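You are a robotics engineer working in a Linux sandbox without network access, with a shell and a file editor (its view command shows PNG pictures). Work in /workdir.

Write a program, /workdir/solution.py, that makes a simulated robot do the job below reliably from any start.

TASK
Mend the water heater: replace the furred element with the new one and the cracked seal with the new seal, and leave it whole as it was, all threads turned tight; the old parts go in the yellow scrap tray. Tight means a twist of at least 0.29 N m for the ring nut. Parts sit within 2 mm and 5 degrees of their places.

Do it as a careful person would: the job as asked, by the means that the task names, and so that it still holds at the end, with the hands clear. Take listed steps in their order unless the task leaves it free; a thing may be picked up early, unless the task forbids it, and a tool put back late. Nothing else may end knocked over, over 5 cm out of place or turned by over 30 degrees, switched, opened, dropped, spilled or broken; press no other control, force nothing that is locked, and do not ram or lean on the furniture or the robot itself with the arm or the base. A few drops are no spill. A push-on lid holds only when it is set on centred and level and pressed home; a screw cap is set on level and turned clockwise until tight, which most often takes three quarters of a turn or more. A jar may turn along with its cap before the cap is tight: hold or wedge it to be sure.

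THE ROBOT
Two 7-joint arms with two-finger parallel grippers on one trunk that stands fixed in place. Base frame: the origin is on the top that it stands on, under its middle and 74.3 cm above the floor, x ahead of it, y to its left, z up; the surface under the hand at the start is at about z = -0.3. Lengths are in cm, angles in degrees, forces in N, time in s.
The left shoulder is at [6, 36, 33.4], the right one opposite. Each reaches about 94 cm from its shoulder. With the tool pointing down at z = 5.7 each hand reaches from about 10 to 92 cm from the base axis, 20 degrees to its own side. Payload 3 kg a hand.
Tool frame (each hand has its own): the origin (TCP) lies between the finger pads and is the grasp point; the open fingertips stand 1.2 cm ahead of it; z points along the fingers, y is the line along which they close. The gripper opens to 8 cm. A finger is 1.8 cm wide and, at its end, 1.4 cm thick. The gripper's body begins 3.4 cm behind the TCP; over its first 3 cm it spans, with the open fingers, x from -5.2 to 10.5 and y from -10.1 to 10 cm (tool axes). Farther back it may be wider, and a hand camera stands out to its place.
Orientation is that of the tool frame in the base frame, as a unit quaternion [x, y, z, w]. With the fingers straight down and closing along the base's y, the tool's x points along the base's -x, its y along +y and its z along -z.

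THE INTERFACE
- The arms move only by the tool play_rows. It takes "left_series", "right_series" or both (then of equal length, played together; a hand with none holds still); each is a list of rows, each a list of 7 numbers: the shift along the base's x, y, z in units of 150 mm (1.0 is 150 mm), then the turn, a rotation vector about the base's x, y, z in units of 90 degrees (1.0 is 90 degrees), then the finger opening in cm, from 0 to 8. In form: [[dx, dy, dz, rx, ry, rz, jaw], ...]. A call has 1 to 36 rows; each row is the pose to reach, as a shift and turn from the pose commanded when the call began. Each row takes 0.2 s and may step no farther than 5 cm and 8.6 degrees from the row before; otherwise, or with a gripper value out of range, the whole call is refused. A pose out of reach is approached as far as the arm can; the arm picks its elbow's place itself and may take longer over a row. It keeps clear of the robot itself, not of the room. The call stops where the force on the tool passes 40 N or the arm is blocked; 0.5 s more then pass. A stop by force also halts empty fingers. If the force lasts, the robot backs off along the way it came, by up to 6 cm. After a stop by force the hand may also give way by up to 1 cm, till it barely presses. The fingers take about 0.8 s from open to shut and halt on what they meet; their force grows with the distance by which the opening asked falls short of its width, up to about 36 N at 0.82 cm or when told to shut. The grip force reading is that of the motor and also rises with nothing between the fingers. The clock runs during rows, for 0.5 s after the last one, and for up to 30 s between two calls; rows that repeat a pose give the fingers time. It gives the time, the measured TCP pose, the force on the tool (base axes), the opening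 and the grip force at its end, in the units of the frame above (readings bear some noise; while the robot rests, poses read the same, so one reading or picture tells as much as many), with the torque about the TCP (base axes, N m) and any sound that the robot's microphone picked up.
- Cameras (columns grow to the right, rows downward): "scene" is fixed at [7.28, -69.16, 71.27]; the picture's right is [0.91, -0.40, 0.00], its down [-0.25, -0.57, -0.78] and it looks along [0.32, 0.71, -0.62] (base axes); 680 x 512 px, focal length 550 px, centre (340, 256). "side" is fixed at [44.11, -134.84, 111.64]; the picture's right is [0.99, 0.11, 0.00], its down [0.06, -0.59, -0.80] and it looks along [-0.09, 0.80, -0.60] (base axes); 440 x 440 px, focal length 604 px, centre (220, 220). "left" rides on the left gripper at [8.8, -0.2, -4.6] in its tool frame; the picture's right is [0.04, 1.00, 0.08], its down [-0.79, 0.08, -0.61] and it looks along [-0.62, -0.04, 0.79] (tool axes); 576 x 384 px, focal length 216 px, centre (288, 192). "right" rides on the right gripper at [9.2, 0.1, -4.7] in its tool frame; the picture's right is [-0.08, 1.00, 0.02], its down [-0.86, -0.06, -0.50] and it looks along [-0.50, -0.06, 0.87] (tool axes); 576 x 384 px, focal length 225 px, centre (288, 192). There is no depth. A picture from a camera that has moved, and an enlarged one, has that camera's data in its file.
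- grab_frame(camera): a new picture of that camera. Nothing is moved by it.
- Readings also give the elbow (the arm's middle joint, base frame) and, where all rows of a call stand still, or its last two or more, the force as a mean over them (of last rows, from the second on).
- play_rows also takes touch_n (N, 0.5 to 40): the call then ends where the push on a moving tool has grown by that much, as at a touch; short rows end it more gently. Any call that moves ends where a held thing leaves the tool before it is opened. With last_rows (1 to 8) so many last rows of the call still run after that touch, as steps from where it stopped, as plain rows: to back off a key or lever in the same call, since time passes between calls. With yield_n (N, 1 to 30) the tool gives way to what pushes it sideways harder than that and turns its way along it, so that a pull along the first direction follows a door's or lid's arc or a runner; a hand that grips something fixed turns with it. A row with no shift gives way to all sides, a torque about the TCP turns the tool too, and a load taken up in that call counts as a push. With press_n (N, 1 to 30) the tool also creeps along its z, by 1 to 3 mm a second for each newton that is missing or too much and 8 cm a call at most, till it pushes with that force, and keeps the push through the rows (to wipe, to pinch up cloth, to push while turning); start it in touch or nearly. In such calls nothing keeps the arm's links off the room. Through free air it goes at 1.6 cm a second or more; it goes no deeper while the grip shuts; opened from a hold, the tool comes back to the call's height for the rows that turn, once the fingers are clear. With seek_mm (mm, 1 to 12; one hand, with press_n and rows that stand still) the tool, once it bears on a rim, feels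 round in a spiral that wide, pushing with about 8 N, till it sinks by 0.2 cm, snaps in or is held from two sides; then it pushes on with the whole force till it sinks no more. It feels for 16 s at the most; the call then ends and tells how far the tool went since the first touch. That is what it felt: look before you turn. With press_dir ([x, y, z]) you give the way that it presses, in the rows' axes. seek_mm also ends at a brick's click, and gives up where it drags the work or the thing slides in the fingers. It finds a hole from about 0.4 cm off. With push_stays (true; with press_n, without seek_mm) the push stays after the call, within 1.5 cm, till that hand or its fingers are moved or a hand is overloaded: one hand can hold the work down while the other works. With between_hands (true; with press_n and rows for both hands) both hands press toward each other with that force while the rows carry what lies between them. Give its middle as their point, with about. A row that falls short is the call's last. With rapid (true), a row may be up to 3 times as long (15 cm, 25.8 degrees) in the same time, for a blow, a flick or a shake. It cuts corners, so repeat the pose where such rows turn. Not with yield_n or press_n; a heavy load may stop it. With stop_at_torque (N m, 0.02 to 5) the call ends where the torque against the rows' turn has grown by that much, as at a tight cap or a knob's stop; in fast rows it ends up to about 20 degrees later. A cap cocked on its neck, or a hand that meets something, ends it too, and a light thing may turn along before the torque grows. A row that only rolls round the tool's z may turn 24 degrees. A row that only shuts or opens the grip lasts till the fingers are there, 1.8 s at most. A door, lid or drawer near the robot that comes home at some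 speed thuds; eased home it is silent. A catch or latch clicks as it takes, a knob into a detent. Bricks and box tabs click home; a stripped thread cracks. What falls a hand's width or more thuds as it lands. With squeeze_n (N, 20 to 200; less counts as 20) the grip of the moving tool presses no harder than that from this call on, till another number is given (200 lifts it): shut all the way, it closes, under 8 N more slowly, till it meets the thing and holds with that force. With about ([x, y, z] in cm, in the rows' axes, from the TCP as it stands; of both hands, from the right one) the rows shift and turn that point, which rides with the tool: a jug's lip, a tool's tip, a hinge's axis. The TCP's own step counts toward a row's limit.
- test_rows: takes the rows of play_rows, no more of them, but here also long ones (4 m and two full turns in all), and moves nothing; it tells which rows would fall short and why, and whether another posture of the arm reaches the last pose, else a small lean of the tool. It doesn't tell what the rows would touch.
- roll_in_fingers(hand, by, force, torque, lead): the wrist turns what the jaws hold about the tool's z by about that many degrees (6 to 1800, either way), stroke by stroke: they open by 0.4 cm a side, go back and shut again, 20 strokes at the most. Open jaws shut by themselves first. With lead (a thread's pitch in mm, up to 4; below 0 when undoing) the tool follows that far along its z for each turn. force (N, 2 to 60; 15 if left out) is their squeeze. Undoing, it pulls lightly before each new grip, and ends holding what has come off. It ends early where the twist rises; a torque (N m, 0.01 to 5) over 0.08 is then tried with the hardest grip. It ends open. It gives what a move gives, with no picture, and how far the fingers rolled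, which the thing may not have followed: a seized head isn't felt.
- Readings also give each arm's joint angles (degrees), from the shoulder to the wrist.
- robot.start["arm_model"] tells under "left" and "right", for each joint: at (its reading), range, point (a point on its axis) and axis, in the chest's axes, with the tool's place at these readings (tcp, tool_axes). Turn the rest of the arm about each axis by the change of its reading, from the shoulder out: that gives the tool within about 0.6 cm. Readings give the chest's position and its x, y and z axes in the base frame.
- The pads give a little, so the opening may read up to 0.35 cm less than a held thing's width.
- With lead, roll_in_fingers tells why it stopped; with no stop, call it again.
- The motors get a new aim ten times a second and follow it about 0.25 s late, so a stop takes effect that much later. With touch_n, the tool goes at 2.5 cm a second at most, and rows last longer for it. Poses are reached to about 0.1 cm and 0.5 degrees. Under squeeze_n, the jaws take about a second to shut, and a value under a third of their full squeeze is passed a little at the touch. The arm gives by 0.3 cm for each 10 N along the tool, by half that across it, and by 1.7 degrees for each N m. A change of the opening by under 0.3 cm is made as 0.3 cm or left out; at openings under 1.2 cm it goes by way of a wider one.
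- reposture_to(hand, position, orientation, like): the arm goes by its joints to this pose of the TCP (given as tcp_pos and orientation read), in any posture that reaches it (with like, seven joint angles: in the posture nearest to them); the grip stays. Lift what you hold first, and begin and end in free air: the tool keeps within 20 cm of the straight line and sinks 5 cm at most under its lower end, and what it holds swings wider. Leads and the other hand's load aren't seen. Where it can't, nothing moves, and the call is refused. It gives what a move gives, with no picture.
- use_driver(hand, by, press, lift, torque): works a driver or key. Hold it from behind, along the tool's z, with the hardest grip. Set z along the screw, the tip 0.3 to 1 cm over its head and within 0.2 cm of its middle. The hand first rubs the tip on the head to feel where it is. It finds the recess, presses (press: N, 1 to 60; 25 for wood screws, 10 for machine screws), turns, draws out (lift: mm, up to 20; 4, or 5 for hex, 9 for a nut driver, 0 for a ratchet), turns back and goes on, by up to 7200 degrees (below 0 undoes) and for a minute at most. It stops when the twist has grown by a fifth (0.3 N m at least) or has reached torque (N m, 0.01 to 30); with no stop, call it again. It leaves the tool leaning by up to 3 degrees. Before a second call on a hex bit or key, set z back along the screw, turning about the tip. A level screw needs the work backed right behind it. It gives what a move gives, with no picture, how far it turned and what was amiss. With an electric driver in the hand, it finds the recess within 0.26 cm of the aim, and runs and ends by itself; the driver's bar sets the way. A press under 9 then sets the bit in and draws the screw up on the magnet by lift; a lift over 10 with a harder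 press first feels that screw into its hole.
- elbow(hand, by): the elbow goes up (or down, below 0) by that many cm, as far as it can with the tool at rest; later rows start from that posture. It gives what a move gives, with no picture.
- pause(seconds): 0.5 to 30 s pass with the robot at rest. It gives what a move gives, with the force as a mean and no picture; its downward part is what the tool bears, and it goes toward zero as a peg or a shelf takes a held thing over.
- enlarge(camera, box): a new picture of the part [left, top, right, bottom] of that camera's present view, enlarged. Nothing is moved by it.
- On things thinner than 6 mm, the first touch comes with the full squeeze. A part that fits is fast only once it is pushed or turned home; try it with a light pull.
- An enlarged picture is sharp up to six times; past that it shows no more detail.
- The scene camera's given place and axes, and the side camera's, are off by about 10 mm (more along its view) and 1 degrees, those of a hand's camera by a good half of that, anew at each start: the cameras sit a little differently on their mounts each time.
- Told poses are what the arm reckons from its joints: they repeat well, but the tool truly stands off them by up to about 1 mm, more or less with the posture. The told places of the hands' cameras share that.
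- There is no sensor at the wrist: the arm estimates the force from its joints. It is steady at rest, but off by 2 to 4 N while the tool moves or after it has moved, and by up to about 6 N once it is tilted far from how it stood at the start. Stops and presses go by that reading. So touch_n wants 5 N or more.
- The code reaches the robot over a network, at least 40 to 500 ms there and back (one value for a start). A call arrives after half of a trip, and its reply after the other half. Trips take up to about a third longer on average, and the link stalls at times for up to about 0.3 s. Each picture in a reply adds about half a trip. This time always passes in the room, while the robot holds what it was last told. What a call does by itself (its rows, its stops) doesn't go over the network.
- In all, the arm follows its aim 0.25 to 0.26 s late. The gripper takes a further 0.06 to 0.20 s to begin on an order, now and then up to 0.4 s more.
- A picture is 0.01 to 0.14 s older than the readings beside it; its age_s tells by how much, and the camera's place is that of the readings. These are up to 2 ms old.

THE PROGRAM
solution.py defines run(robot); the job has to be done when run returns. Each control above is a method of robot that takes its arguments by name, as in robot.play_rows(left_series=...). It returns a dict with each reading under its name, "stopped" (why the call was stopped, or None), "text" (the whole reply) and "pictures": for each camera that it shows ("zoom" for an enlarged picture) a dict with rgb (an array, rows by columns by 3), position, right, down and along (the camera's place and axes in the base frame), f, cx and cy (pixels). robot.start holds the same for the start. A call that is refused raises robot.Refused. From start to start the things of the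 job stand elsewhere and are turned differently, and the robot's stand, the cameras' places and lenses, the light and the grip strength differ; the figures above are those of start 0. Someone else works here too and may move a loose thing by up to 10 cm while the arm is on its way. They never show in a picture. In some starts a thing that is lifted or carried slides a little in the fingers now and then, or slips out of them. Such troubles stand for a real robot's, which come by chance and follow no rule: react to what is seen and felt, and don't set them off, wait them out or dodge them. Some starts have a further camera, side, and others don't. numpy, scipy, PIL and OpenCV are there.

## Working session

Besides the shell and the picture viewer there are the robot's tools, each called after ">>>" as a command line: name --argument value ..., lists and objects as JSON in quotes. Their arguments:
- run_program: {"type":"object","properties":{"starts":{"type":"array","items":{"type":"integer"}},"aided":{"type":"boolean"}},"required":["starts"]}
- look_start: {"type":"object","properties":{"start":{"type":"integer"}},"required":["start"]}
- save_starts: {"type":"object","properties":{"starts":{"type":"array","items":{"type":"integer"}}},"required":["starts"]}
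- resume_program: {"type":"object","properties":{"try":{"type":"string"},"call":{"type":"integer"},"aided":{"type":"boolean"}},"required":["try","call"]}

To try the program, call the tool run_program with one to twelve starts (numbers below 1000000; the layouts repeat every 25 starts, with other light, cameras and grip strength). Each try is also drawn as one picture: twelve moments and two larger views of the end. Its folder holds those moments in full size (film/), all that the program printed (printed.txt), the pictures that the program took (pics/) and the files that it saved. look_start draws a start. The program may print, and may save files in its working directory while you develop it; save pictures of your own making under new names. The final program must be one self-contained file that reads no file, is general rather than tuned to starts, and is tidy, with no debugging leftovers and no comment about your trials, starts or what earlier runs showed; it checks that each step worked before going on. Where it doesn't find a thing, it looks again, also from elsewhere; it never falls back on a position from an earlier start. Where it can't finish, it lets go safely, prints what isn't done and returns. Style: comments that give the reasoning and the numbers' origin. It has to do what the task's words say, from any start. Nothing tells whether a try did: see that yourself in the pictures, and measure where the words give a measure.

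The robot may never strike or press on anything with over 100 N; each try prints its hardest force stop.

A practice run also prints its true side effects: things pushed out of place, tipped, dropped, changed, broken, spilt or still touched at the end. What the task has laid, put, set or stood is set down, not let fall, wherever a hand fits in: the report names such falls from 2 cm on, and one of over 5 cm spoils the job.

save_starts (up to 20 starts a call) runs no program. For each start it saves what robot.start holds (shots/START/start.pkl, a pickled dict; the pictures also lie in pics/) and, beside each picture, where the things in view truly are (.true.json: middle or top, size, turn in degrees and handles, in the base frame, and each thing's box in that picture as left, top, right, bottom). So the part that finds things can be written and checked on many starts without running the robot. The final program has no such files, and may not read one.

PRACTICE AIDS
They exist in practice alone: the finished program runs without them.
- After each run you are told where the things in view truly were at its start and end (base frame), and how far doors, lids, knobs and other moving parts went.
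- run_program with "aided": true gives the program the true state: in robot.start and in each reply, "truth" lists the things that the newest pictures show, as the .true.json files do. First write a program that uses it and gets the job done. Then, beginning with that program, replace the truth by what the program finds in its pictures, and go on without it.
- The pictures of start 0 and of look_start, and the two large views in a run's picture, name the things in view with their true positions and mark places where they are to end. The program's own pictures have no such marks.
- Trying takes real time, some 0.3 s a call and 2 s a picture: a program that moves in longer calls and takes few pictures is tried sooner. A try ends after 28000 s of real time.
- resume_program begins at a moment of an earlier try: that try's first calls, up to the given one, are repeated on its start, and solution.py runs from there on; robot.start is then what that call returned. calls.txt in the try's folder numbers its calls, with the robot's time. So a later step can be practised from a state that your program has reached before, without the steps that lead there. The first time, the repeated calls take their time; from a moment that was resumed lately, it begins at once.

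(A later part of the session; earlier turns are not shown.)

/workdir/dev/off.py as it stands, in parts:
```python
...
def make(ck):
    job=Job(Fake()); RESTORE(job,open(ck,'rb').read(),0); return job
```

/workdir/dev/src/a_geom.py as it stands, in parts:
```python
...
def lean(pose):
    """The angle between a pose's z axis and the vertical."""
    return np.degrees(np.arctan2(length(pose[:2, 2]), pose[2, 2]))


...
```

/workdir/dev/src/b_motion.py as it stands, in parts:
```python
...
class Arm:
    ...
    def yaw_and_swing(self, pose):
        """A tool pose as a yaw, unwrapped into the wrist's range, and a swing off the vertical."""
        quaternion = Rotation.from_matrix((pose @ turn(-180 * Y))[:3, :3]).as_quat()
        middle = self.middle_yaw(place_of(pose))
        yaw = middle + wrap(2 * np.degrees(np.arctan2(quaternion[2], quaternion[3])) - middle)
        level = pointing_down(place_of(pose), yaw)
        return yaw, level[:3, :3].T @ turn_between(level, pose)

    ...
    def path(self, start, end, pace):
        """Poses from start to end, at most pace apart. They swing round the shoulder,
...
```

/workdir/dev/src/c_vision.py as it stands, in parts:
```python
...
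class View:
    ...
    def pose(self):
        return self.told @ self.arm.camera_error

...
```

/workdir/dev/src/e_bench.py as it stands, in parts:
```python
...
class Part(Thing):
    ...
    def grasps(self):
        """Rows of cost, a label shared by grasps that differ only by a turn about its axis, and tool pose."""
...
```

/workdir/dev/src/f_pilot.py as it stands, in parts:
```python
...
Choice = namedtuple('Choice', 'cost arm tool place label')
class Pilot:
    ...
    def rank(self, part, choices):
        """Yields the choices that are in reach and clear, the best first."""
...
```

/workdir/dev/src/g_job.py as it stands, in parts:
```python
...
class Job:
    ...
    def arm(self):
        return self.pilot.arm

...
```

```bash
cd /workdir; cat dev/src/f_pilot.py
```

```text
# ----------------------------------------------------------------------------
# Getting about. One arm works at a time, with the other raised out of its way.
# That is the right arm wherever it can reach, since the wall cramps the left.
# ----------------------------------------------------------------------------

SKY = 38.0        # a hand at this height clears the leaflet, the tallest thing on the bench
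HUB = (35.0, 0.0)  # midway between the arms, the mast and the leaflet, a hand has room to turn round

# A way to grip a part or to set it down: the poses that the tool and the part then have.
Choice = namedtuple('Choice', 'cost arm tool place label')


class Pilot:
    """Chooses where a hand can work without touching anything, and takes it there."""

    def __init__(self, robot, bench):
        self.bench = bench
        self.arms = [Arm(robot, 'right'), Arm(robot, 'left')]
        self.load, self.in_hand = None, None  # the part that the hand holds, and its pose in the tool frame
        self.tried = []                       # the tool poses from which the present step has been attempted

    def use(self, arm):
        """Makes an arm the working one. The other points ahead, above the working wrist's highest reach."""
        for other in self.arms:
            if other is not arm and not other.parked:
                other.rise(max(0, SKY - other.pose[2, 3]), pace=4)
                other.move(self.ready_pose(other), pace=4)
                other.straighten()
                other.move(pointing_down(other.shoulder + (40, 0, 50), tilt=-70), pace=4)
                other.parked = True
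        if arm.parked:
            arm.parked = False
            arm.move(self.ready_pose(arm), pace=4)
        self.arm = arm

    @staticmethod
    def ready_pose(arm):
        """Straight ahead of the shoulder, so that the elbow stays in line as it folds back to park."""
        return pointing_down((arm.shoulder[0] + 44, 0.9 * arm.shoulder[1], SKY))

    def obstacles(self, arm, without):
        """The bench, all on it, and the shoulders: the working one swings about, the idle one lies across."""
        shoulders = [(Solid.drum(13, -12, 12) if other is arm else Solid.box((-7, -12.5, -12), (7, 12.5, 27)))
                     .at(shift(other.shoulder)) for other in self.arms]
        return [Solid([Z], [self.bench.level]), SIDE_WALL] + self.bench.solids(without) + shoulders

    def crowding(self, part, choice, forearm, solids):
        """What it costs to work so near to things; infinite where the hand would touch one."""
        arm, tool = choice.arm, choice.tool
        middle = carry(choice.place, part.middle * Z)
        hand, fingers = carry(tool, arm.body_points), carry(tool, arm.finger_points(part.OPENING))
        groups = [np.r_[hand, hand[::2] + HOVER * Z], fingers, fingers + 0.7 * Z, forearm,
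                  np.linspace(place_of(tool @ arm.mount) + CLOSE * Z, middle + Z, 30),
                  np.r_[np.linspace(middle - 15 * Z, middle + 15 * Z, 120),
                        np.linspace(place_of(choice.place), 2 * middle - place_of(choice.place), 40)]]
        distances = np.array([solid.distance(np.concatenate(groups)) for solid in solids])
        starts = np.cumsum([0] + [len(group) for group in groups[:-1]])
        body, tips, flanks, links, sight, core = np.minimum.reduceat(distances, starts, axis=1).T
        # The part and what it rests on are measured to a millimetre, the rest only to about half a centimetre.
        apart = core > 0
        if min(body.min(), tips.min()) < 0.1 or body[apart].min() < 0.6 or links.min() < 6:
            return np.inf
        return (3 * max(0, 3 - body[apart].min()) ** 2 + 20 * max(0, 0.9 - flanks[apart].min()) ** 2
                + 15 * (sight[apart].min() < 0))

    def staleness(self, tool):
        """What has gone wrong from one pose is better tried with the hand turned, and better still elsewhere."""
        near = [pose for pose in self.tried if length(place_of(pose - tool)) < 6]
        return sum(3 + 3 * (length(turn_between(pose, tool)) < 25) for pose in near)

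    def rank(self, part, choices):
        """Yields the choices that are in reach and clear, the best first."""
        queue = []
        for arm in self.arms:
            own = [choice for choice in choices if choice.arm is arm]
            if not own:
                continue
            solids = self.obstacles(arm, part if isinstance(part, Seal) else self.load)  # a finger goes inside a seal
            for choice, joints, points, spare in zip(own, *arm.postures([choice.tool for choice in own])):
                roll = abs(joints[6] - arm.joint_ranges[6].mean())
                if spare > 2 and roll < 135:  # the controller's own choice of elbow takes up to 30 degrees of roll
                    strain = 0.5 * max(0, 20 - spare) + roll / 100 + 12 * (arm.name == 'left')
                    cost = choice.cost + strain + self.staleness(choice.tool)
                    queue.append((cost, len(queue), choice, (np.linspace(points[3], points[5], 6), solids)))
        heapq.heapify(queue)
        while queue:  # clearances take time, so they are worked out only for choices that come to the top
            cost, order, choice, unchecked = heapq.heappop(queue)
            if unchecked:
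                heapq.heappush(queue, (cost + self.crowding(part, choice, *unchecked), order, choice, None))
            elif cost < np.inf:
                yield choice._replace(cost=cost)

    def placings(self, part, arm, in_hand, places):
        """Yields the ways for an arm that holds a part so to set it on one of the places, the best first."""
        grip = np.linalg.inv(in_hand)
        choices = [Choice(cost, arm, place @ grip, place, None) for cost, place in places]
        return self.rank(part, [choice for choice in choices if lean(choice.tool) > 105])

    def pickings(self, part, places):
        """Yields the ways to grip a part from which the same hand can set it on one of the places."""
        choices = [Choice(cost, arm, tool, part.pose, label) for cost, label, tool in part.grasps() for arm in self.arms]
        leads_there = {}
        for choice in self.rank(part, choices):
            key = choice.arm, choice.label
            if key not in leads_there:
                in_hand = np.linalg.inv(choice.tool) @ part.pose
                leads_there[key] = any(self.placings(part, choice.arm, in_hand, places))
            if leads_there[key]:
                yield choice

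    def routes(self, goal):
        """Yields ways to a pose, the roomiest first. They lead straight up, across, and straight down."""
        arm, cramped = self.arm, []
        if length((goal - arm.pose)[:2, 3]) < 2 and length(turn_between(arm.pose, goal)) < 10:
            yield arm.path(arm.pose, goal, 2.5)
        solids = self.obstacles(arm, self.load)
        points = np.r_[arm.body_points, arm.finger_points(arm.jaw)]
        if self.load:
            points = np.r_[points, carry(self.in_hand, self.load.hull)]
        hang = max(pose[2, 3] - carry(pose, points)[:, 2].min() for pose in (arm.pose, goal))
        # From the height of a standing element, which someone may have moved into the way, to over the leaflet.
        for by_hub, height in itertools.product((False, True), self.bench.level + hang + np.arange(14.5, 36, 3.5)):
            first, last = (shift(max(0, height - pose[2, 3]) * Z) @ pose for pose in (arm.pose, goal))
            hub = np.r_[HUB, max(first[2, 3], last[2, 3])]
            stops = [first, *(shift(hub - place_of(pose)) @ pose for pose in (first, last) if by_hub), last]
            across = [pose for leg in zip(stops, stops[1:]) for pose in arm.path(*leg, 2.5 if self.load else 4)]
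            swept = np.array([carry(pose, points) for pose in across[::2]])
            room = np.min([solid.distance(swept).min(axis=1) for solid in solids], axis=0)
            route = arm.path(arm.pose, first, 2.5) + across + arm.path(last, goal, 2.5)
            if room.min() > 2:
                yield route
            else:
                cramped.append(((np.maximum(0, 2 - room) ** 3).sum(), route))
        for cost, route in sorted(cramped, key=lambda entry: entry[0]): DBG('   cramped', round(cost, 1)); break  # DEV
        yield from (route for _, route in sorted(cramped, key=lambda entry: entry[0]))

    def travel(self, tool, height=0.0):
        """Goes to a height over a tool pose. Returns False if the robot says that it cannot get there and down."""
        above = shift(height * Z) @ tool
        for route in itertools.islice(self.routes(above), 3):
            if self.arm.can_follow(route + self.arm.path(above, tool, 3)):
                self.arm.follow(route)
                return True
        return False


# ----------------------------------------------------------------------------
# Finding things
# ----------------------------------------------------------------------------

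# Places of the right hand's camera, and yaws of its tool, from which it overlooks all that the arms
# reach. Between them the first four see every side of the heater and of the leaflet.
# The rest serve for looking again from elsewhere.
STATIONS = [((26, -16, 55), 0), ((26, 12, 55), 0), ((41, 14, 58), 180), ((54, -10, 52), 180),
            ((44, -30, 46), 120), ((40, 0, 46), 90), ((38, 18, 46), 30), ((22, 0, 42), 0)]


class Scout:
    """Finds things with the working hand's camera, and keeps what is known of the bench up to date."""

    def __init__(self, pilot, bench):
        self.pilot, self.bench = pilot, bench

    def overlook(self, place, yaw):
        """A whole picture from a station. The camera looks 15 degrees off the vertical."""
        arm = self.pilot.arms[0]
        tool = pointing_down((0, 0, 0), yaw, lean(arm.mount) - 15)
        self.pilot.use(arm)
        if self.pilot.travel(shift(place - place_of(tool @ arm.mount)) @ tool):
            arm.straighten()
        return look(arm)

    def explore(self):
        """The first look round. The heater comes first, since it serves to calibrate the camera."""
        bench, views = self.bench, []
        self.pilot.arm.rise(max(0, SKY - self.pilot.arm.pose[2, 3]))  # nothing is known yet, so keep above it all
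        for station in STATIONS:
            views.append(self.overlook(*station))
            if len(views) >= 4 and self.find_heater(views[-4:]):
                break
        else:
            raise GiveUp('the heater is nowhere to be seen')
        for thing in (bench.leaflet, bench.wall):
            self.find(thing, views)
        self.calibrate()
        self.survey(bench.loose_things(), views[1:4])

    def find_heater(self, views):
        heater, arm = self.bench.heater, self.pilot.arm
        poses, reach = next(self.bench.haunts(heater))
        fits = [self.fit_heater(pose, views, 1.5) for pose in sweep(heater.shape, poses, views, reach, heater.step)[:10]]
        sighting, camera_error = max(fits, key=lambda each: each[0].shares.mean())
        DBG('  heater', np.round([each[0].shares.mean() for each in fits], 2))  # DEV
        if sighting.shares.mean() > SEEN:
            heater.accept(sighting)
            arm.camera_error, self.bench.level = camera_error, heater.pose[2, 3]
        return heater.found

    def fit_heater(self, pose, views, reach):
        """Fits the heater's pose and size, and how the camera truly sits: about 0.5 cm and 0.5 degrees off."""
        def guess(numbers):
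            camera_error = self.pilot.arm.camera_error @ shift(numbers[7:10]) @ turn(numbers[10:])
            return nudged(pose, numbers), self.bench.heater.size * (1 + numbers[6]), camera_error

        def to_cameras(numbers):
            better, size, camera_error = guess(numbers)
            return np.linalg.inv([view.told @ camera_error for view in views]) @ better @ grown(size)

        spreads = (1, 1, 0.6, 0, 0, 5, 0.04, 0.4, 0.4, 0.7, 0.5, 0.5, 0.5)
        numbers, shares = fit(self.bench.heater_shape(), views, to_cameras, spreads, np.geomspace(reach, 0.1, 12))
        better, size, camera_error = guess(numbers)
        return Sighting(better, size, shares), camera_error

    def calibrate(self):
        """Looks at the heater from all round. It is bolted down, so the views agree on it only once
        the camera's seat is known. They come nearer as its place grows surer."""
        bench, arm, views = self.bench, self.pilot.arm, []
        for yaw, tilt, height in ((70, 10, 20), (-10, 25, 12), (120, 0, 7), (40, 0, 12), (-60, 0, 6),
                                  (-100, 20, 20), (-130, -10, 9)):
            neck = carry(bench.heater.frame, SEAL_SEAT * Z)
            self.pilot.travel(pointing_down(neck + height * Z, arm.middle_yaw(neck) + np.sign(arm.easy_yaw) * yaw, tilt))
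            views.append(look(arm, bench.heater_shape(), bench.heater.frame))
            if len(views) > 1:
                sighting, arm.camera_error = self.fit_heater(bench.heater.pose, views, 1.2)
                bench.heater.accept(sighting)
        if sighting.shares.mean() < SEEN:
            raise Setback('the views of the heater do not agree')
        arm.calibrated, bench.level = True, bench.heater.pose[2, 3]
        if not bench.parts:
            bench.stock()
            bench.old_element.find_pins(views)

    def survey(self, things, views=()):
        """Goes round the stations till each thing has been seen where it was or, once there are
        four views to search, found anew."""
        views, missing = list(views), list(things)
        for station in STATIONS:
            views.append(self.overlook(*station))
            missing = [thing for thing in missing if not (thing.found and thing.shows_in(views[-1]))]
            DBG('  survey', len(views), [thing.name for thing in missing])  # DEV
            if len(views) >= 4:
                for thing in missing:
                    thing.found = False
                missing = [thing for thing in missing if not self.find(thing, views[-4:])]
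            if not missing:
                return

    def find(self, thing, views):
        """Searches the views for a thing, away from all that is already found."""
        bench, suspects = self.bench, []
        for poses, reach in bench.haunts(thing):
            taken = bench.solids(without=thing) if reach > 2 else []
            frames = sweep(thing.shape, [pose @ grown(thing.size) for pose in poses], views, reach, thing.step, taken)
            for frame in frames[:8]:
                sighting = thing.measure(frame @ grown(1 / thing.size), views, 2.5 * thing.step)
                if taken or sighting.pose[2, 3] > poses[0][2, 3] - 1:  # the bare neck looks like a seal sunk into it
                    suspects.append((mostly(sighting.shares) - thing.doubt(sighting.pose, taken), sighting))
            suspects.sort(key=lambda suspect: -suspect[0])
            DBG('  find', thing.name, reach, [(round(c, 2), np.round(place_of(s.pose)).tolist()) for c, s in suspects[:3]])  # DEV
            if suspects and suspects[0][0] > (SEEN + SURE) / 2:
                break
        for score, sighting in suspects[:3]:
            if not isinstance(thing, Part):
                if score > SEEN:
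                    thing.accept(sighting)
            elif score > LIKELY:  # it is small, so it takes an enlarged picture to be sure
                thing.locate(views + [bench.close_up(self.pilot.arm, thing, sighting.pose)], [sighting.pose])
            if thing.found:
                break
        return thing.found
```

```bash
cd /workdir; head -c 29000 dev/src/g_job.py
```

```text
# ----------------------------------------------------------------------------
# The job
# ----------------------------------------------------------------------------

HOVER, CLOSE = 9.0, 3.5  # heights over a grip from which the part is measured: the two views lie 15 degrees apart
ATTEMPTS = 8             # for each step; turning a part upright takes up to three of them
STROKE = 220             # of the wrist's 330 degrees; the rest is left to the elbow's drift
PITCH, THREAD = 0.3, 1.1  # the neck's thread: the distance between its turns, and its length
TIGHT = 0.45             # N m: the 0.29 asked for, and half as much again for the reading's noise


class Job:
    def __init__(self, robot):
        self.robot = robot
        self.bench = Bench()
        self.pilot = Pilot(robot, self.bench)
        self.scout = Scout(self.pilot, self.bench)
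        self.pin_yaw = 0.0  # how the old element's pins stood in the heater

    @property
    def arm(self):
        return self.pilot.arm

    def run(self):
        bench = self.bench
        steps = [('find the heater and the parts', self.look_round),
                 ('take the ring nut off', lambda: self.transfer(bench.nut, self.bench_places)),
                 ('put the furred element in the tray', lambda: self.transfer(bench.old_element, self.tray_places)),
                 ('put the cracked seal in the tray', lambda: self.transfer(bench.old_seal, self.tray_places)),
                 ('fit the new seal', lambda: self.transfer(bench.new_seal, self.heater_places)),
                 ('fit the new element', lambda: self.transfer(bench.new_element, self.heater_places)),
                 ('screw the ring nut on tight', lambda: self.transfer(bench.nut, self.heater_places)),
                 ('see that the old parts are still in the tray', self.tidy_up)]
        del steps[:[n for n, _ in steps].index(STATE.get('step', steps[0][0]))]  # DEV
        try:
            while steps:
                self.persist(*steps[0])
                steps.pop(0)
            print('The heater is mended, and the old parts are in the tray.')
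        except GiveUp as reason:
            print(f'Stopped: {reason}. Not done: ' + '; '.join(name for name, _ in steps) + '.')
        self.withdraw()

    def persist(self, name, attempt):
        """Repeats an attempt at a step till it says that the step is done."""
        self.pilot.tried.clear()
        for _ in range(ATTEMPTS):
            DBG('==', name, 'call', STATE['n']); CHECKPOINT(self, name)  # DEV
            try:
                if attempt():
                    return
            except (Setback, self.robot.Refused) as setback:
                print(f'Trying again to {name}: {setback}.')
                self.recover()
        raise GiveUp(f'no attempt to {name} worked')

    def look_round(self):
        self.scout.explore()
        self.pin_yaw = turn_between(self.bench.heater.pose, self.bench.old_element.pose)[2]
        for thing in (self.bench.tray, self.bench.new_seal, self.bench.new_element):
            self.require(thing)  # better not to open the heater than to leave it open
        return True

    def tidy_up(self):
        bench = self.bench
        old_parts = [bench.old_element, bench.old_seal]
        if not self.pilot.load:
            self.scout.survey([bench.tray] + old_parts)
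        strays = [part for part in old_parts if part is self.pilot.load or not bench.in_tray(part)]
        if strays:
            self.transfer(self.pilot.load or strays[0], self.tray_places)
        return not strays

    @staticmethod
    def require(thing):
        if not thing.found:
            raise GiveUp(f'the {thing.name} is nowhere to be seen')

    def transfer(self, part, places):
        """Takes a part to one of its places or, where no single grip leads there, to a place on the
        bench from which the next attempt stands a better chance. Returns whether it has arrived."""
        goals = [places, self.bench_places, self.turning_places]
        if not self.pilot.load:
            self.scout.survey(self.bench.loose_things())
            self.require(part)
            if places == self.tray_places and self.bench.in_tray(part):
                return True
            self.pick(part, goals)
        self.measure_load()
        return self.put(part, goals) == places

    # -- where parts go: rows of cost and pose ---------------------------------

    def bench_places(self, part):
        tips = [tip for tip in part.STAGES if tip < 45]
        return self.bench.free_places(part, tips, [arm.shoulder for arm in self.pilot.arms])

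    def turning_places(self, part):
        tips = [tip for tip in part.STAGES if tip > 45]
        return self.bench.free_places(part, tips, [arm.shoulder for arm in self.pilot.arms])

    def tray_places(self, part):
        """An element stands taller than the gripper clears, so it has to leave room to put the seal in after it."""
        bench = self.bench
        self.require(bench.tray)
        places = [place for tip in part.STAGES for place in bench.tray_places(part, tip)]
        if bench.old_seal not in bench.stack or part is bench.old_seal:
            return places
        height, aside = bench.old_seal.grips()[-1]
        in_hand = np.linalg.inv(pointing_down(height * Z) @ shift(aside * Y))
        ways = self.pilot.placings(bench.old_seal, self.arm, in_hand, bench.tray_places(bench.old_seal, 0))
        hands = [carry(way.tool, self.arm.body_points[::3])[:, :2] for way in itertools.islice(ways, 150)]
        if not hands:
            return places
        room = functools.cache(lambda x, y: length(np.array(hands) - (x, y)).min(axis=1).max())
        return [(cost + 5 * max(0, 5 - room(*pose[:2, 3].round(1))) ** 2, pose) for cost, pose in places]

    def heater_places(self, part):
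        """The nut starts on top of its thread. The element's pins are to stand as the old ones did."""
        seat = shift(THREAD * part.scale * Z * isinstance(part, Nut)) @ self.bench.seat(part)
        held_element = isinstance(self.pilot.load, Element)  # its pins are found only as it is picked up
        return [(0, seat @ turn((self.pin_yaw + yaw) * Z)) for yaw in range(0, 360, 180 if held_element else 20)]

    # -- picking up and setting down ---------------------------------------------

    def approach(self, choices, height):
        """Takes a hand to a height over the best choice that it can reach. Returns that choice, if any."""
        best = list(itertools.islice(choices, 20))
        for choice in sorted(best, key=lambda each: each.arm is not best[0].arm):
            self.pilot.use(choice.arm)
            if not choice.arm.calibrated:
                self.scout.calibrate()
            if self.pilot.travel(choice.tool, height):
                self.pilot.tried.append(choice.tool)
                DBG('  go', choice.arm.name, np.round(place_of(choice.tool), 1), [np.round(v) for v in choice.arm.yaw_and_swing(choice.tool)], 'cost %.1f' % choice.cost, choice.label)  # DEV
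                return choice
        return None

    def pick(self, part, goals):
        for places in goals:
            choice = self.approach(self.pilot.pickings(part, places(part)), HOVER)
            if choice:
                break
        else:
            raise GiveUp(f'no hand can get at the {part.name}')
        arm, grip, views = self.arm, np.linalg.inv(choice.place) @ choice.tool, []
        arm.set_jaw(part.OPENING)
        for height in (HOVER, CLOSE):
            arm.move(shift(height * Z) @ part.pose @ grip, pace=2)
            views.append(self.bench.close_up(arm, part, part.pose))
            if not part.locate(views, [part.pose]):
                self.lose(part)
                raise Setback(f'the {part.name} is not where it was')
            if length(place_of(part.pose @ grip - choice.tool)) > 1 or length(turn_between(choice.place, part.pose)) > 8:
                raise Setback(f'the {part.name} lies otherwise than the grip was chosen for')
        if isinstance(part, Element) and lean(part.pose) < 10:
            tool = part.pose @ grip
            part.find_pins(views)
            grip = np.linalg.inv(part.pose) @ tool

        on_heater = length((part.pose - self.bench.seat(part))[:2, 3]) < 1
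        if on_heater and isinstance(part, Nut):
            self.unscrew(part)
        else:
            tool = part.pose @ grip
            if self.lower(tool, 0.5) > 0.3:
                raise Setback(f'the fingers met something on the way down to the {part.name}')
            self.shut_on(part)
        self.pilot.load, self.pilot.in_hand = part, np.linalg.inv(arm.pose) @ part.pose
        if part in self.bench.stack:
            self.bench.stack.remove(part)
        # A part that snags is let be rather than dragged: none of them weighs a quarter of this pull.
        if arm.rise(2 + part.SLEEVE * part.scale * on_heater, pace=0.5, touch_n=25):
            raise Setback(f'the {part.name} does not come free')

    def shut_on(self, part):
        self.arm.set_jaw(0)
        if not part.fills(self.arm.gap):
            raise Setback(f'the fingers shut to {self.arm.gap} cm, which is not the {part.name}')

    def measure_load(self):
        """Measures how the part now lies in the fingers: it may have slid, or swung about
        their closing line. Returns whether the picture was clear enough for that."""
        pilot, arm, part = self.pilot, self.arm, self.pilot.load
        if arm.gap < part.WIDTH / 2:
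            raise Setback(f'the {part.name} has left the fingers')
        part.pose = arm.pose @ pilot.in_hand
        swings = [arm.pose @ turn(angle * Y) @ pilot.in_hand for angle in range(-48, 49, 8)]
        seen = part.locate([self.bench.close_up(arm, part, part.pose)], [part.pose] + swings)
        DBG('   in hand', np.round(place_of(np.linalg.inv(arm.pose) @ part.pose - pilot.in_hand), 2), np.round(turn_between(pilot.in_hand, np.linalg.inv(arm.pose) @ part.pose), 1))  # DEV
        pilot.in_hand = np.linalg.inv(arm.pose) @ part.pose
        return seen

    def lower(self, tool, pace, beyond=0.0, slack=0.3):
        """Goes down to a tool pose, or beyond it, till something bears the hand. Returns the height left.

        The force reading jumps when the arm sets off, so a touch more than slack
        above the pose counts only when it comes again at the same height."""
        arm, last = self.arm, np.inf
        while True:
            touched = arm.move(shift(-beyond * Z) @ tool, pace, touch_n=TOUCH_N)
            left = arm.pose[2, 3] - tool[2, 3]
            DBG('   lower', touched, round(left, 2))  # DEV
            if not touched or left < slack or left > last - 0.2:
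                return left
            last = left
            arm.move(shift((left + 0.5) * Z) @ tool)

    def put(self, part, goals):
        """Sets the held part on the first kind of place that can be reached, and returns that kind."""
        pilot, arm, bench = self.pilot, self.arm, self.bench
        for places in goals:
            depth = part.SLEEVE * part.scale if places == self.heater_places else 0
            choice = self.approach(pilot.placings(part, arm, pilot.in_hand, places(part)), max(depth + 3, HOVER))
            if choice:
                break
        else:
            raise GiveUp(f'there is no place to set the {part.name} down')
        if places == self.tray_places and not bench.tray.shows_in(look(arm)):
            before = bench.tray.pose
            self.scout.survey([bench.tray])
            if not bench.tray.found or length(place_of(bench.tray.pose - before)) > 1:
                raise Setback('the tray has been moved')
        for height in (depth + 3, depth + 0.7) if depth else (3,):  # only the heater needs it to the millimetre
            arm.move(shift(height * Z) @ choice.place @ np.linalg.inv(pilot.in_hand), pace=2)
            if not self.measure_load() and depth:
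                raise Setback(f'the {part.name} cannot be made out in the fingers')
        tool = choice.place @ np.linalg.inv(pilot.in_hand)
        if length(place_of(tool - choice.tool)) > 1 or length(turn_between(choice.tool, tool)) > 8:
            raise Setback(f'the {part.name} has slid in the fingers')
        arm.move(shift((depth + 0.6) * Z) @ tool)
        if depth > 1 and self.lower(shift(0.6 * Z) @ tool, 0.3) > 0.3 or self.lower(tool, 0.12, beyond=0.8) > 0.35:
            raise Setback(f'the {part.name} caught on something on the way down')

        pilot.load, part.pose = None, choice.place
        if places == self.heater_places and isinstance(part, Nut):
            self.screw_down(part)
        self.let_go(part)
        view = bench.close_up(arm, part, part.pose)
        if not part.locate([view], [part.pose]):
            self.lose(part)
            raise Setback(f'the {part.name} did not stay where it was put')
        if places == self.heater_places:
            self.check_seat(part, view)
        return places

    def let_go(self, part):
        self.arm.set_jaw(part.OPENING)
        self.arm.rise(5, pace=1)

    def lose(self, part):
        part.found = False
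        part.missed_at.append(place_of(part.pose))
        if part in self.bench.stack:
            self.bench.stack.remove(part)

    def check_seat(self, part, view):
        """The task allows 2 mm and 5 degrees. Seal and element may ride a little higher till the nut draws them down."""
        if isinstance(part, Element):
            part.find_pins([view])
        seat = self.bench.seat(part) @ turn(self.pin_yaw * Z)
        neck = (SEAL_SEAT - part.SEAT) * part.scale * Z
        offset = carry(part.pose, neck) - carry(seat, neck)
        twist = wrap(turn_between(seat, part.pose)[2], 180) * isinstance(part, Element)
        DBG('  seat', part.name, np.round(offset, 2), 'lean %.1f twist %.1f' % (lean(part.pose), twist))  # DEV
        if (length(offset[:2]) > 0.2 or offset[2] > (0.2 if isinstance(part, Nut) else 0.35)
                or lean(part.pose) > 6 or abs(twist) > 3):
            raise Setback(f'the {part.name} does not sit right')
        self.bench.stack.append(part)

    # -- the ring nut ------------------------------------------------------------

    def regrip(self, nut, yaw):
        """Takes a new grip on the nut, turned by yaw from the middle of the wrist's range.
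        The fingers open only just enough, since they sweep all round the neck."""
        place = np.r_[self.bench.heater.pose[:2, 3], nut.pose[2, 3] + nut.grips()[0][0]]
        tool = pointing_down(place, self.arm.middle_yaw(place) + yaw)
        self.arm.set_jaw(nut.WIDTH * nut.scale + 1.1)
        self.arm.move(shift((self.arm.pose[2, 3] - place[2]) * Z) @ tool)
        self.arm.move(tool, pace=1)
        self.shut_on(nut)

    def twist(self, nut, angle, pace, **options):
        """Turns the gripped nut along its thread. Returns whether a torque that was asked for stopped it."""
        before = self.arm.yaw_and_swing(self.arm.pose)[0]
        stopped = self.arm.roll(angle, pace, PITCH, **options)
        rise = nut.pose[2, 3] - self.bench.seat(nut)[2, 3] + PITCH * (self.arm.yaw_and_swing(self.arm.pose)[0] - before) / 360
        nut.pose = shift(np.clip(rise, 0, THREAD * nut.scale) * Z) @ self.bench.seat(nut)
        return stopped

    def unscrew(self, nut):
        """Turns the nut anticlockwise, stroke by stroke, till it follows a light pull. Ends holding it."""
        for _ in range(2 * int(THREAD / PITCH * 360 / STROKE + 1)):  # twice what the thread takes
            with contextlib.suppress(Overload):  # an arm that grips a fixed thing may shudder; a new grip ends it
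                self.regrip(nut, -STROKE / 2)
                self.twist(nut, STROKE, 12)
                if not self.arm.rise(0.8, pace=0.1, touch_n=8):
                    nut.pose = shift(0.8 * Z) @ nut.pose
                    return
        raise Setback('the ring nut does not come off')

    def screw_down(self, nut):
        """Turns the nut clockwise till it has stopped the hand three times running. A fast stroke
        is also stopped by the jolt of setting off, so only slow turns from a new grip prove it tight."""
        arm, refusals, yaw = self.arm, 0, -STROKE / 2
        for _ in range(40):
            if yaw < 20 - STROKE / 2:
                yaw = STROKE / 2
            with contextlib.suppress(Overload):
                self.regrip(nut, yaw)
                if refusals:
                    stopped = self.twist(nut, -15, 1.5, stop_at_torque=TIGHT)
                else:
                    stopped = self.twist(nut, -STROKE / 2 - yaw, 7, stop_at_torque=0.35)
                refusals = refusals + 1 if stopped else 0
            if refusals == 3:
                return
            yaw = arm.yaw_and_swing(arm.pose)[0] - arm.middle_yaw(place_of(arm.pose))
        raise Setback('the ring nut does not come tight')

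    # -- when something has gone wrong ---------------------------------------------

    def recover(self):
        """Gets the hand clear after a setback, and notes a part that it has lost."""
        pilot, arm = self.pilot, self.arm
        arm.read(self.robot.pause(seconds=2))  # what has fallen comes to rest
        if pilot.load and arm.gap < 0.5 * pilot.load.WIDTH:
            pilot.load.pose = arm.pose @ pilot.in_hand
            self.lose(pilot.load)
            pilot.load = None
        with contextlib.suppress(Setback):  # the next attempt starts from wherever the hand has got to
            if not pilot.load:
                arm.set_jaw(max(arm.jaw, arm.gap + 1))
            arm.rise(np.clip(self.bench.level + 25 - arm.pose[2, 3], 0, 10), pace=1)

    def withdraw(self):
        """Sets down by touch whatever is still held, and lifts the hand clear."""
        pilot, arm, part = self.pilot, self.arm, self.pilot.load
        with contextlib.suppress(Setback):
            if part:
                places = self.bench_places(part) + self.turning_places(part)
                self.approach(pilot.placings(part, arm, pilot.in_hand, places), HOVER)
                self.lower(shift((self.bench.level - arm.pose[2, 3]) * Z) @ arm.pose, 0.3)
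                self.let_go(part)
            arm.rise(max(0, self.bench.level + 35 - arm.pose[2, 3]))


def run(robot):
    Job(robot).run()
```

```bash
cd /workdir; cat dev/off.py dev/src/dev_head.py dev/src/dev_tail.py dev/build.py; cat /tmp/map.py; ls runs | tail -15
```

```text
"""offline job from a checkpoint: job=make('runs/X/ck_N.pkl')"""
import sys,pickle; sys.path.insert(0,'/workdir'); sys.dont_write_bytecode=True
from solution import *
import solution
np.set_printoptions(suppress=True, linewidth=250, legacy='1.25')
class Fake:
    start=pickle.load(open('/workdir/shots/0/start.pkl','rb')); Refused=KeyError
def make(ck):
    job=Job(Fake()); RESTORE(job,open(ck,'rb').read(),0); return job
import pickle, sys, time, traceback
DATA = []; TRUTH = {}; STATE = {'t': 0, 'all': False, 'n': 0}
def DBG(*a): print('[%.0f %.0f]' % (STATE['t'], time.process_time()), *a)
def LOG(arm, rows, options, reply):
    odd = [l for l in reply['text'].split('\n') if 'reach' in l or 'sound' in l or 'heard' in l or 'leant' in l]
    if options or odd or reply['stopped'] or STATE['all']:
        DBG('     ', arm.name[0], reply[arm.name + '_tcp_pos'], 'F', reply[arm.name + '_force'], 'T', arm.twist, 'gap', arm.gap, reply[arm.name + '_finger_force'], np.round(arm.joints).astype(int), list(options.values()), (reply['stopped'] or '').split('): ')[-1][:22], odd or '', np.round(np.array(rows[-1][:3]) * 15, 2) if STATE['all'] else '')
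def SNAP(view, picture):
    if 'on' not in STATE: return
    small = {k: v for k, v in picture.items() if k != 'rgb'}; small['jpg'] = cv2.imencode('.jpg', np.asarray(picture['rgb'])[:, :, ::-1], [cv2.IMWRITE_JPEG_QUALITY, 97])[1]
    DATA.append(dict(tag='t%.0f' % STATE['t'], hand=view.arm.name, pic=small, tool=view.arm.pose.copy(), gap=view.arm.gap, T=dict(TRUTH), E=view.arm.camera_error.copy(), fits=[]))
def CHECK(thing, sighting, note=''):
    if 'on' not in STATE: return
    if DATA: DATA[-1]['fits'].append((thing.name, sighting.pose @ grown(sighting.size)))
    t = TRUTH.get({'heater': 'home', 'scrap tray': 'yellow scrap tray'}.get(thing.name, thing.name)); err = ''
    if t:
        c = carry(sighting.pose, np.array([9.8 * sighting.size[0], 0, 0]) if thing.name == 'leaflet' else (11.8 * sighting.size[0] if thing.name == 'heater' else thing.middle) * Z)
        err = 'ERR %s tilt %s dyaw %.1f' % (np.round(c - t.get('centre', t.get('top')), 2), t.get('tilt'), wrap(heading(sighting.pose[:3, 0]) - t['yaw'] - 90, 180))
    DBG('  saw#%d' % (len(DATA) - 1), thing.name, note, np.round(place_of(sighting.pose), 2), 'lean %.1f yaw %.1f' % (lean(sighting.pose), heading(sighting.pose[:3, 0])), 's %.3f' % sighting.size[0], np.round(sighting.shares, 2), err)
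class Spy:
    def __init__(s, robot):
        s.robot, s.start, s.Refused = robot, robot.start, robot.Refused; s.note(robot.start)
        if not all(n in s.start.get('pictures', {}) for n in ('left', 'right')):
            s.start = dict(s.start); s.start['pictures'] = {n: robot.grab_frame(camera=n)['pictures'][n] for n in ('left', 'right')}
    def note(s, r):
        STATE['t'] = r.get('time', STATE['t'])
        if 'left_elbow' in r and STATE['n']: STATE['ey'] = max(STATE.get('ey', (0, 0)), (r['left_elbow'][1], STATE['t']))
        for l in r.get('text', '').split('\n'):
            if 'hardest press' in l: STATE['press'] = l[-6:]
        for t in r.get('truth') or []:
            if 'centre' in t or 'top' in t and 'tray' in t['name']: TRUTH[t['name']] = t
            if t['name'] == 'ring nut' and 'centre' in t: TRUTH.setdefault('home', t)
        return r
    def __getattr__(s, name):
        def call(**kw): STATE['n'] += 1; return s.note(getattr(s.robot, name)(**kw))
        return call
def ALL(job): b = job.bench; return [b.heater, b.leaflet, b.wall, b.tray, b.stand] + b.parts
def CHECKPOINT(job, name):
    if 'on' not in STATE or not job.bench.parts: return
    pickle.dump(dict(step=name, things={t.name: (t.pose, t.size, t.found) for t in ALL(job)}, stack=[t.name for t in job.bench.stack], level=job.bench.level, pin=job.pin_yaw, scale=job.bench.nut.scale, arm=job.arm.name, load=job.pilot.load and job.pilot.load.name, in_hand=job.pilot.in_hand, truth=dict(TRUTH),
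        arms={a.name: dict(camera_error=a.camera_error, calibrated=a.calibrated, parked=a.parked, jaw=a.jaw) for a in job.pilot.arms}), open('ck_%d.pkl' % STATE['n'], 'wb'))
def RESTORE(job, blob, n):
    c = pickle.loads(blob); b = job.bench; STATE['step'] = c['step']; STATE['n'] = n; TRUTH.update(c['truth'])
    b.heater.pose, b.heater.size = np.eye(4), np.full(3, c['scale']); b.stock(); by = {t.name: t for t in ALL(job)}
    for k, v in c['things'].items(): by[k].pose, by[k].size, by[k].found = v
    b.stack = [by[k] for k in c['stack']]; b.level = c['level']; job.pin_yaw = c['pin']; job.pilot.load = by.get(c['load']); job.pilot.in_hand = c['in_hand']
    for a in job.pilot.arms:
        a.__dict__.update(c['arms'][a.name])
        if a.name == c['arm']: job.pilot.arm = a


def run(robot):
    out = sys.stdout; sys.stdout = open('log.txt', 'w', buffering=1); STATE['on'] = 1; np.set_printoptions(suppress=True, linewidth=250, legacy='1.25')
    try: job = Job(Spy(robot)); CK and RESTORE(job, *CK); PATCH(job); job.run()
    except Exception: print('CRASH', traceback.format_exc()); print('CRASH', traceback.format_exc()[-600:], file=out)
    finally: DBG('end', 'elbow', STATE.get('ey'), 'press', STATE.get('press')); pickle.dump(DATA, open('data.pkl', 'wb')); sys.stdout.close(); sys.stdout = out
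    for l in open('log.txt'):
        if l.startswith(('Trying', 'Stopped', 'The heater')) or '] end ' in l: print(l.strip()[:150])
"""build.py [final | patchfile]"""
import sys, re, subprocess
src = lambda n: open(f'/workdir/dev/src/{n}.py').read()
body = ''.join(src(n) for n in ('b_motion', 'c_vision', 'd_things', 'e_bench', 'f_pilot', 'g_job'))
if sys.argv[1:2] == ['final']:
    text = ''.join(l for l in (src('a_geom') + body).splitlines(True) if not l.rstrip().endswith('# DEV'))
else:
    text = src('a_geom') + src('dev_head') + body + '\ndef PATCH(job): pass\n' + 'CK = None\n' + ''.join('CK = (%r, %s)\n' % (open(f, 'rb').read(), re.findall(r'ck_(\d+)', f)[0]) if f.endswith('.pkl') else open(f).read() for f in sys.argv[1:]) + src('dev_tail')
open('/workdir/solution.py', 'w').write(text)
subprocess.run([sys.executable, '-B', '-c', 'import solution'], cwd='/workdir'); print(len(text.splitlines()), 'lines')
import sys,time; sys.path.insert(0,'dev')
from off import *
job=make(sys.argv[1]); b=job.bench; P=job.pilot
part=getattr(b,sys.argv[2]); b.new_seal.found=b.new_element.found=b.stand.found=b.nut.found=False; part.found=True
for y in range(-44,1,4):
    row=''
    for x in range(6,31,3):
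        part.pose=shift((x,y,b.level))
        if min(s.distance(np.array([x,y,0.5])) for s in b.solids(part))<1.5: row+='    #    '; continue
        ch=next(P.rank(part,[Choice(c,P.arms[0],t,part.pose,l) for c,l,t in part.grasps()]),None)
        row+=' %3.0f/%-4d'%(ch.cost,ch.label[1]) if ch else '    -    '
    print('%4d'%y,row)
058_start135
058_start138
058_start143
058_start144
058_start146
059_start128
060_start135
061_start126
061_start128
061_start131
061_start134
061_start138
061_start143
061_start144
061_start146
```

```bash
cd /workdir; grep -v "^\[[0-9 ]*\]       [rl] " runs/061_start134/log.txt | tail -30 | cut -c1-220
```

```text
[246 35]   go right [31.3 -7.4 15.3] [81.0, array([-0., 10.,  0.])] cost 2.7 (0, 10)
[249 35]   saw#31 furred element  [31.32 -7.48  4.35] lean 0.0 yaw 5.7 s 1.068 [0.91] ERR [ 0.02  0.02 -0.27] tilt 0 dyaw -0.3
[250 35]   saw#32 furred element  [31.33 -7.5   4.37] lean 0.1 yaw 5.7 s 1.068 [0.93 0.95] ERR [ 0.02  0.01 -0.26] tilt 0 dyaw -0.3
[250 35]   saw#32 furred element pins [31.33 -7.5   4.37] lean 0.1 yaw 5.4 s 1.068 [0.98 1.  ] ERR [ 0.02  0.01 -0.26] tilt 0 dyaw -0.6
[253 35]    lower False 0.05
[259 35]   saw#33 furred element  [31.37 -7.51 14.73] lean 0.1 yaw 5.4 s 1.068 [0.94] ERR [-0.04 -0.01 -0.3 ] tilt 0 dyaw -0.6
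[259 35]    in hand [-0.03 -0.    0.05] [-0.1 -0.  -0. ]
[267 37]   go right [20.8 20.4 11.2] [19.0, array([-0., 10., -0.])] cost 2.2 None
[268 37]   saw#35 furred element  [20.81 20.39  3.1 ] lean 0.3 yaw -55.7 s 1.068 [0.97] ERR [-0.02 -0.01 -0.33] tilt 0 dyaw -0.7
[268 37]    in hand [-0.04 -0.03  0.03] [ 0.1 -0.1  0. ]
[272 37]    lower True -0.08
[275 37]   saw#36 furred element  [20.66 20.38  0.07] lean 0.1 yaw -55.8 s 1.068 [0.95] ERR [-0.04 -0.01 -0.26] tilt 0 dyaw -0.8
[275 37] == put the cracked seal in the tray call 165
[280 37]   survey 1 []
[291 46]   go right [31.7 -5.2 13.5] [-9.0, array([0., 0., 0.])] cost 4.1 (2, 0)
[294 46]   saw#38 cracked seal  [31.26 -7.42 11.85] lean 0.8 yaw 5.9 s 1.068 [0.82] ERR [-0.03  0.08  0.03] tilt 0 dyaw -0.1
[296 47]   saw#39 cracked seal  [31.26 -7.43 11.86] lean 0.8 yaw 5.9 s 1.068 [0.84 0.89] ERR [-0.04  0.07  0.04] tilt 0 dyaw -0.1
[298 47]    lower False 0.0
[302 47]   saw#40 cracked seal  [31.31 -7.39 14.09] lean 0.4 yaw 5.9 s 1.068 [0.92] ERR [ 0.01  0.   -0.02] tilt 0 dyaw 0.9
[302 47]    in hand [-0.01  0.07  0.08] [-0.3 -0.6  0. ]
[308 48]   go right [13.9 13.1  1.9] [89.0, array([ 0.,  0., -0.])] cost 2.5 None
[309 49]   saw#42 cracked seal  [16.21 13.07  3.22] lean 0.4 yaw 104.5 s 1.068 [0.83] ERR [0.01 0.07 0.  ] tilt 0 dyaw 0.5
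[309 49]    in hand [-0.02 -0.   -0.16] [-0.1  0.4 -0. ]
[313 49]    lower True -0.01
[316 49]   saw#43 cracked seal  [16.14 13.    0.11] lean 0.4 yaw 104.2 s 1.068 [0.92] ERR [-0.06  0.01 -0.01] tilt 0 dyaw 0.2
[316 49] == fit the new seal call 189
[321 49]    straighten right [ -6. -34.  27. 123.  20. 106.  17.] [  6. -32.  19. 123.  16. 104.  22.]
[322 49]   survey 1 []
Stopped: no hand can get at the new seal. Not done: fit the new seal; fit the new element; screw the ring nut on tight; see that the old parts are still in the tray.
[339 65] end elbow (37.29, 339.3) press None
```

```bash
cd /workdir; grep "new seal" runs/061_start134/log.txt | cut -c1-200; grep "leaflet" runs/061_start134/log.txt | cut -c1-200; cat > /tmp/t134.py <<'E'
import sys,time; sys.path.insert(0,'dev')
from off import *
job=make(sys.argv[1]); b=job.bench; P=job.pilot
part=getattr(b,sys.argv[2])
print(part.pose.round(2), lean(part.pose), b.level, part.found)
print('leaflet', b.leaflet.pose.round(2), b.leaflet.size)
ch=[Choice(c,a,t,part.pose,l) for c,l,t in part.grasps() for a in P.arms]
print(len(ch))
t=time.time(); r=list(P.rank(part,ch)); print(len(r), time.time()-t)
for c in r[:10]: print(c.cost,c.arm.name,c.label,c.arm.yaw_and_swing(c.tool))
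E
python3 /tmp/t134.py runs/061_start134/ck_189.pkl new_seal; ls runs/061_start134/ runs/061_start134/film
```

```text
[63 11]   survey 4 ['scrap tray', 'element stand', 'new element', 'new seal']
[63 25]   find new seal 12 [(0.77, [55.0, -8.0, -0.0]), (0.73, [53.0, -22.0, 0.0]), (0.57, [23.0, 11.0, -0.0])]
[63 26]   saw#13 new seal  [55.01 -8.49 -0.82] lean 0.9 yaw -0.0 s 1.068 [0.85 0.78 0.79 0.79 0.9 ] ERR [ 0.31  0.11 -0.54] tilt 0 dyaw -83.0
[235 32]   survey 1 ['leaflet', 'scrap tray', 'element stand', 'new element', 'new seal']
[235 32]   survey 2 ['leaflet', 'scrap tray', 'element stand', 'new element', 'new seal']
[316 49] == fit the new seal call 189
Stopped: no hand can get at the new seal. Not done: fit the new seal; fit the new element; screw the ring nut on tight; see that the old parts are still in the tray.
[24 8]   find leaflet 12 [(1.0, [40.0, 30.0, -0.0]), (0.96, [39.0, 30.0, -0.0]), (0.93, [40.0, 35.0, -0.0])]
[24 8]   saw#3 leaflet  [39.96 30.24 -0.37] lean 0.0 yaw -3.0 s 0.981 [1.   1.   1.   0.94] ERR [ -0.24  -0.05 -13.27] tilt 0 dyaw 0.0
[235 32]   survey 1 ['leaflet', 'scrap tray', 'element stand', 'new element', 'new seal']
[235 32]   survey 2 ['leaflet', 'scrap tray', 'element stand', 'new element', 'new seal']
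[[ 1.    0.   -0.01 55.01]
 [-0.    1.   -0.01 -8.49]
 [ 0.01  0.01  1.   -0.82]
 [ 0.    0.    0.    1.  ]] 0.8679749228653171 -0.3143929481300986 True
leaflet [[ 1.    0.05  0.   39.96]
 [-0.05  1.    0.   30.24]
 [ 0.    0.    1.   -0.37]
 [ 0.    0.    0.    1.  ]] [0.98119138 0.98119138 0.98119138]
2112
0 7.945731163024902
runs/061_start134/:
calls.txt
ck_133.pkl
ck_165.pkl
ck_189.pkl
ck_45.pkl
ck_96.pkl
data.pkl
film
film.png
log.txt
pics
printed.txt
solution.py

runs/061_start134/film:
00_0s.png
01_18s.png
02_38s.png
03_63s.png
04_88s.png
05_106s.png
06_132s.png
07_159s.png
08_189s.png
09_240s.png
10_288s.png
11_339s.png
```

```bash
cd /workdir; grep -v "^\[[0-9 ]*\]       [rl] " runs/061_start146/log.txt | awk '/== screw/{f=1} f' | cut -c1-260 | head -50
```

```text
[431 35] == screw the ring nut on tight call 218
[436 35]   survey 1 ['furred element', 'cracked seal']
[440 35]    straighten right [15.  8. 43. 90. 13. 96. 58.] [26.  7. 30. 90. 15. 96. 56.]
[441 35]   survey 2 ['cracked seal']
[450 35]    straighten right [  23.   -5.   42.  101.  -17.   74. -112.] [  35.   -4.   30.  101.  -18.   74. -111.]
[451 35]   survey 3 []
[460 37]   go right [ 56.6 -10.    3.2] [85.0, array([-0.,  0., -0.])] cost 0.1 (0, 0)
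[463 37]   saw#54 ring nut  [ 56.62 -10.09  -0.2 ] lean 0.6 yaw -140.0 s 1.045 [0.97] ERR [-0.08  0.03 -0.16] tilt 0 dyaw -21.0
[465 37]   not located ring nut [0.96688742 0.07432432] [ 56.61911762 -10.08575134  -0.19776449]
Trying again to screw the ring nut on tight: the ring nut is not where it was.
[474 37] == screw the ring nut on tight call 241
[479 38]   survey 1 ['ring nut', 'furred element', 'cracked seal']
[483 38]   survey 2 ['ring nut']
[483 38]    test right [34.2 13.9 50.4] (row 24: the arm would meet the robot's body; short by 0.0 cm and 81.0 degrees; another posture of the arm reaches the last pose)
[483 38]    test right [34.2 13.9 50.4] (row 24: the arm would meet the robot's body; short by 0.0 cm and 81.0 degrees; another posture of the arm reaches the last pose)
[483 38]    test right [34.2 13.9 50.4] (row 24: the arm would meet the robot's body; short by 0.0 cm and 81.0 degrees; another posture of the arm reaches the last pose)
[483 38]   survey 3 ['ring nut']
[483 38]    test right [ 47.2 -10.1  44.4] (row 24: the arm would meet the robot's body; short by 0.2 cm and 47.0 degrees; another posture of the arm reaches the last pose)
[483 38]    test right [ 47.2 -10.1  44.4] (row 24: the arm would meet the robot's body; short by 0.2 cm and 47.0 degrees; another posture of the arm reaches the last pose)
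[483 38]    test right [ 47.2 -10.1  44.4] (row 24: the arm would meet the robot's body; short by 0.2 cm and 47.0 degrees; another posture of the arm reaches the last pose)
[483 38]   survey 4 ['ring nut']
[483 38]   find ring nut 1.5 [(0.71, [33.0, 5.0, 11.0]), (0.62, [32.0, 5.0, 15.0]), (0.6, [33.0, 5.0, 13.0])]
[483 38]   find ring nut 15 [(0.94, [51.0, -3.0, -0.0]), (0.71, [33.0, 5.0, 11.0]), (0.62, [32.0, 5.0, 15.0])]
[483 39]   saw#60 ring nut  [50.64 -3.41 -0.15] lean 3.6 yaw 0.0 s 1.045 [0.97 0.92 0.91 0.92 0.89] ERR [ 0.04 -0.17 -0.12] tilt 0 dyaw -61.0
Stopped: no hand can get at the ring nut. Not done: screw the ring nut on tight; see that the old parts are still in the tray.
[504 53] end elbow (34.82, 1.1) press None
```

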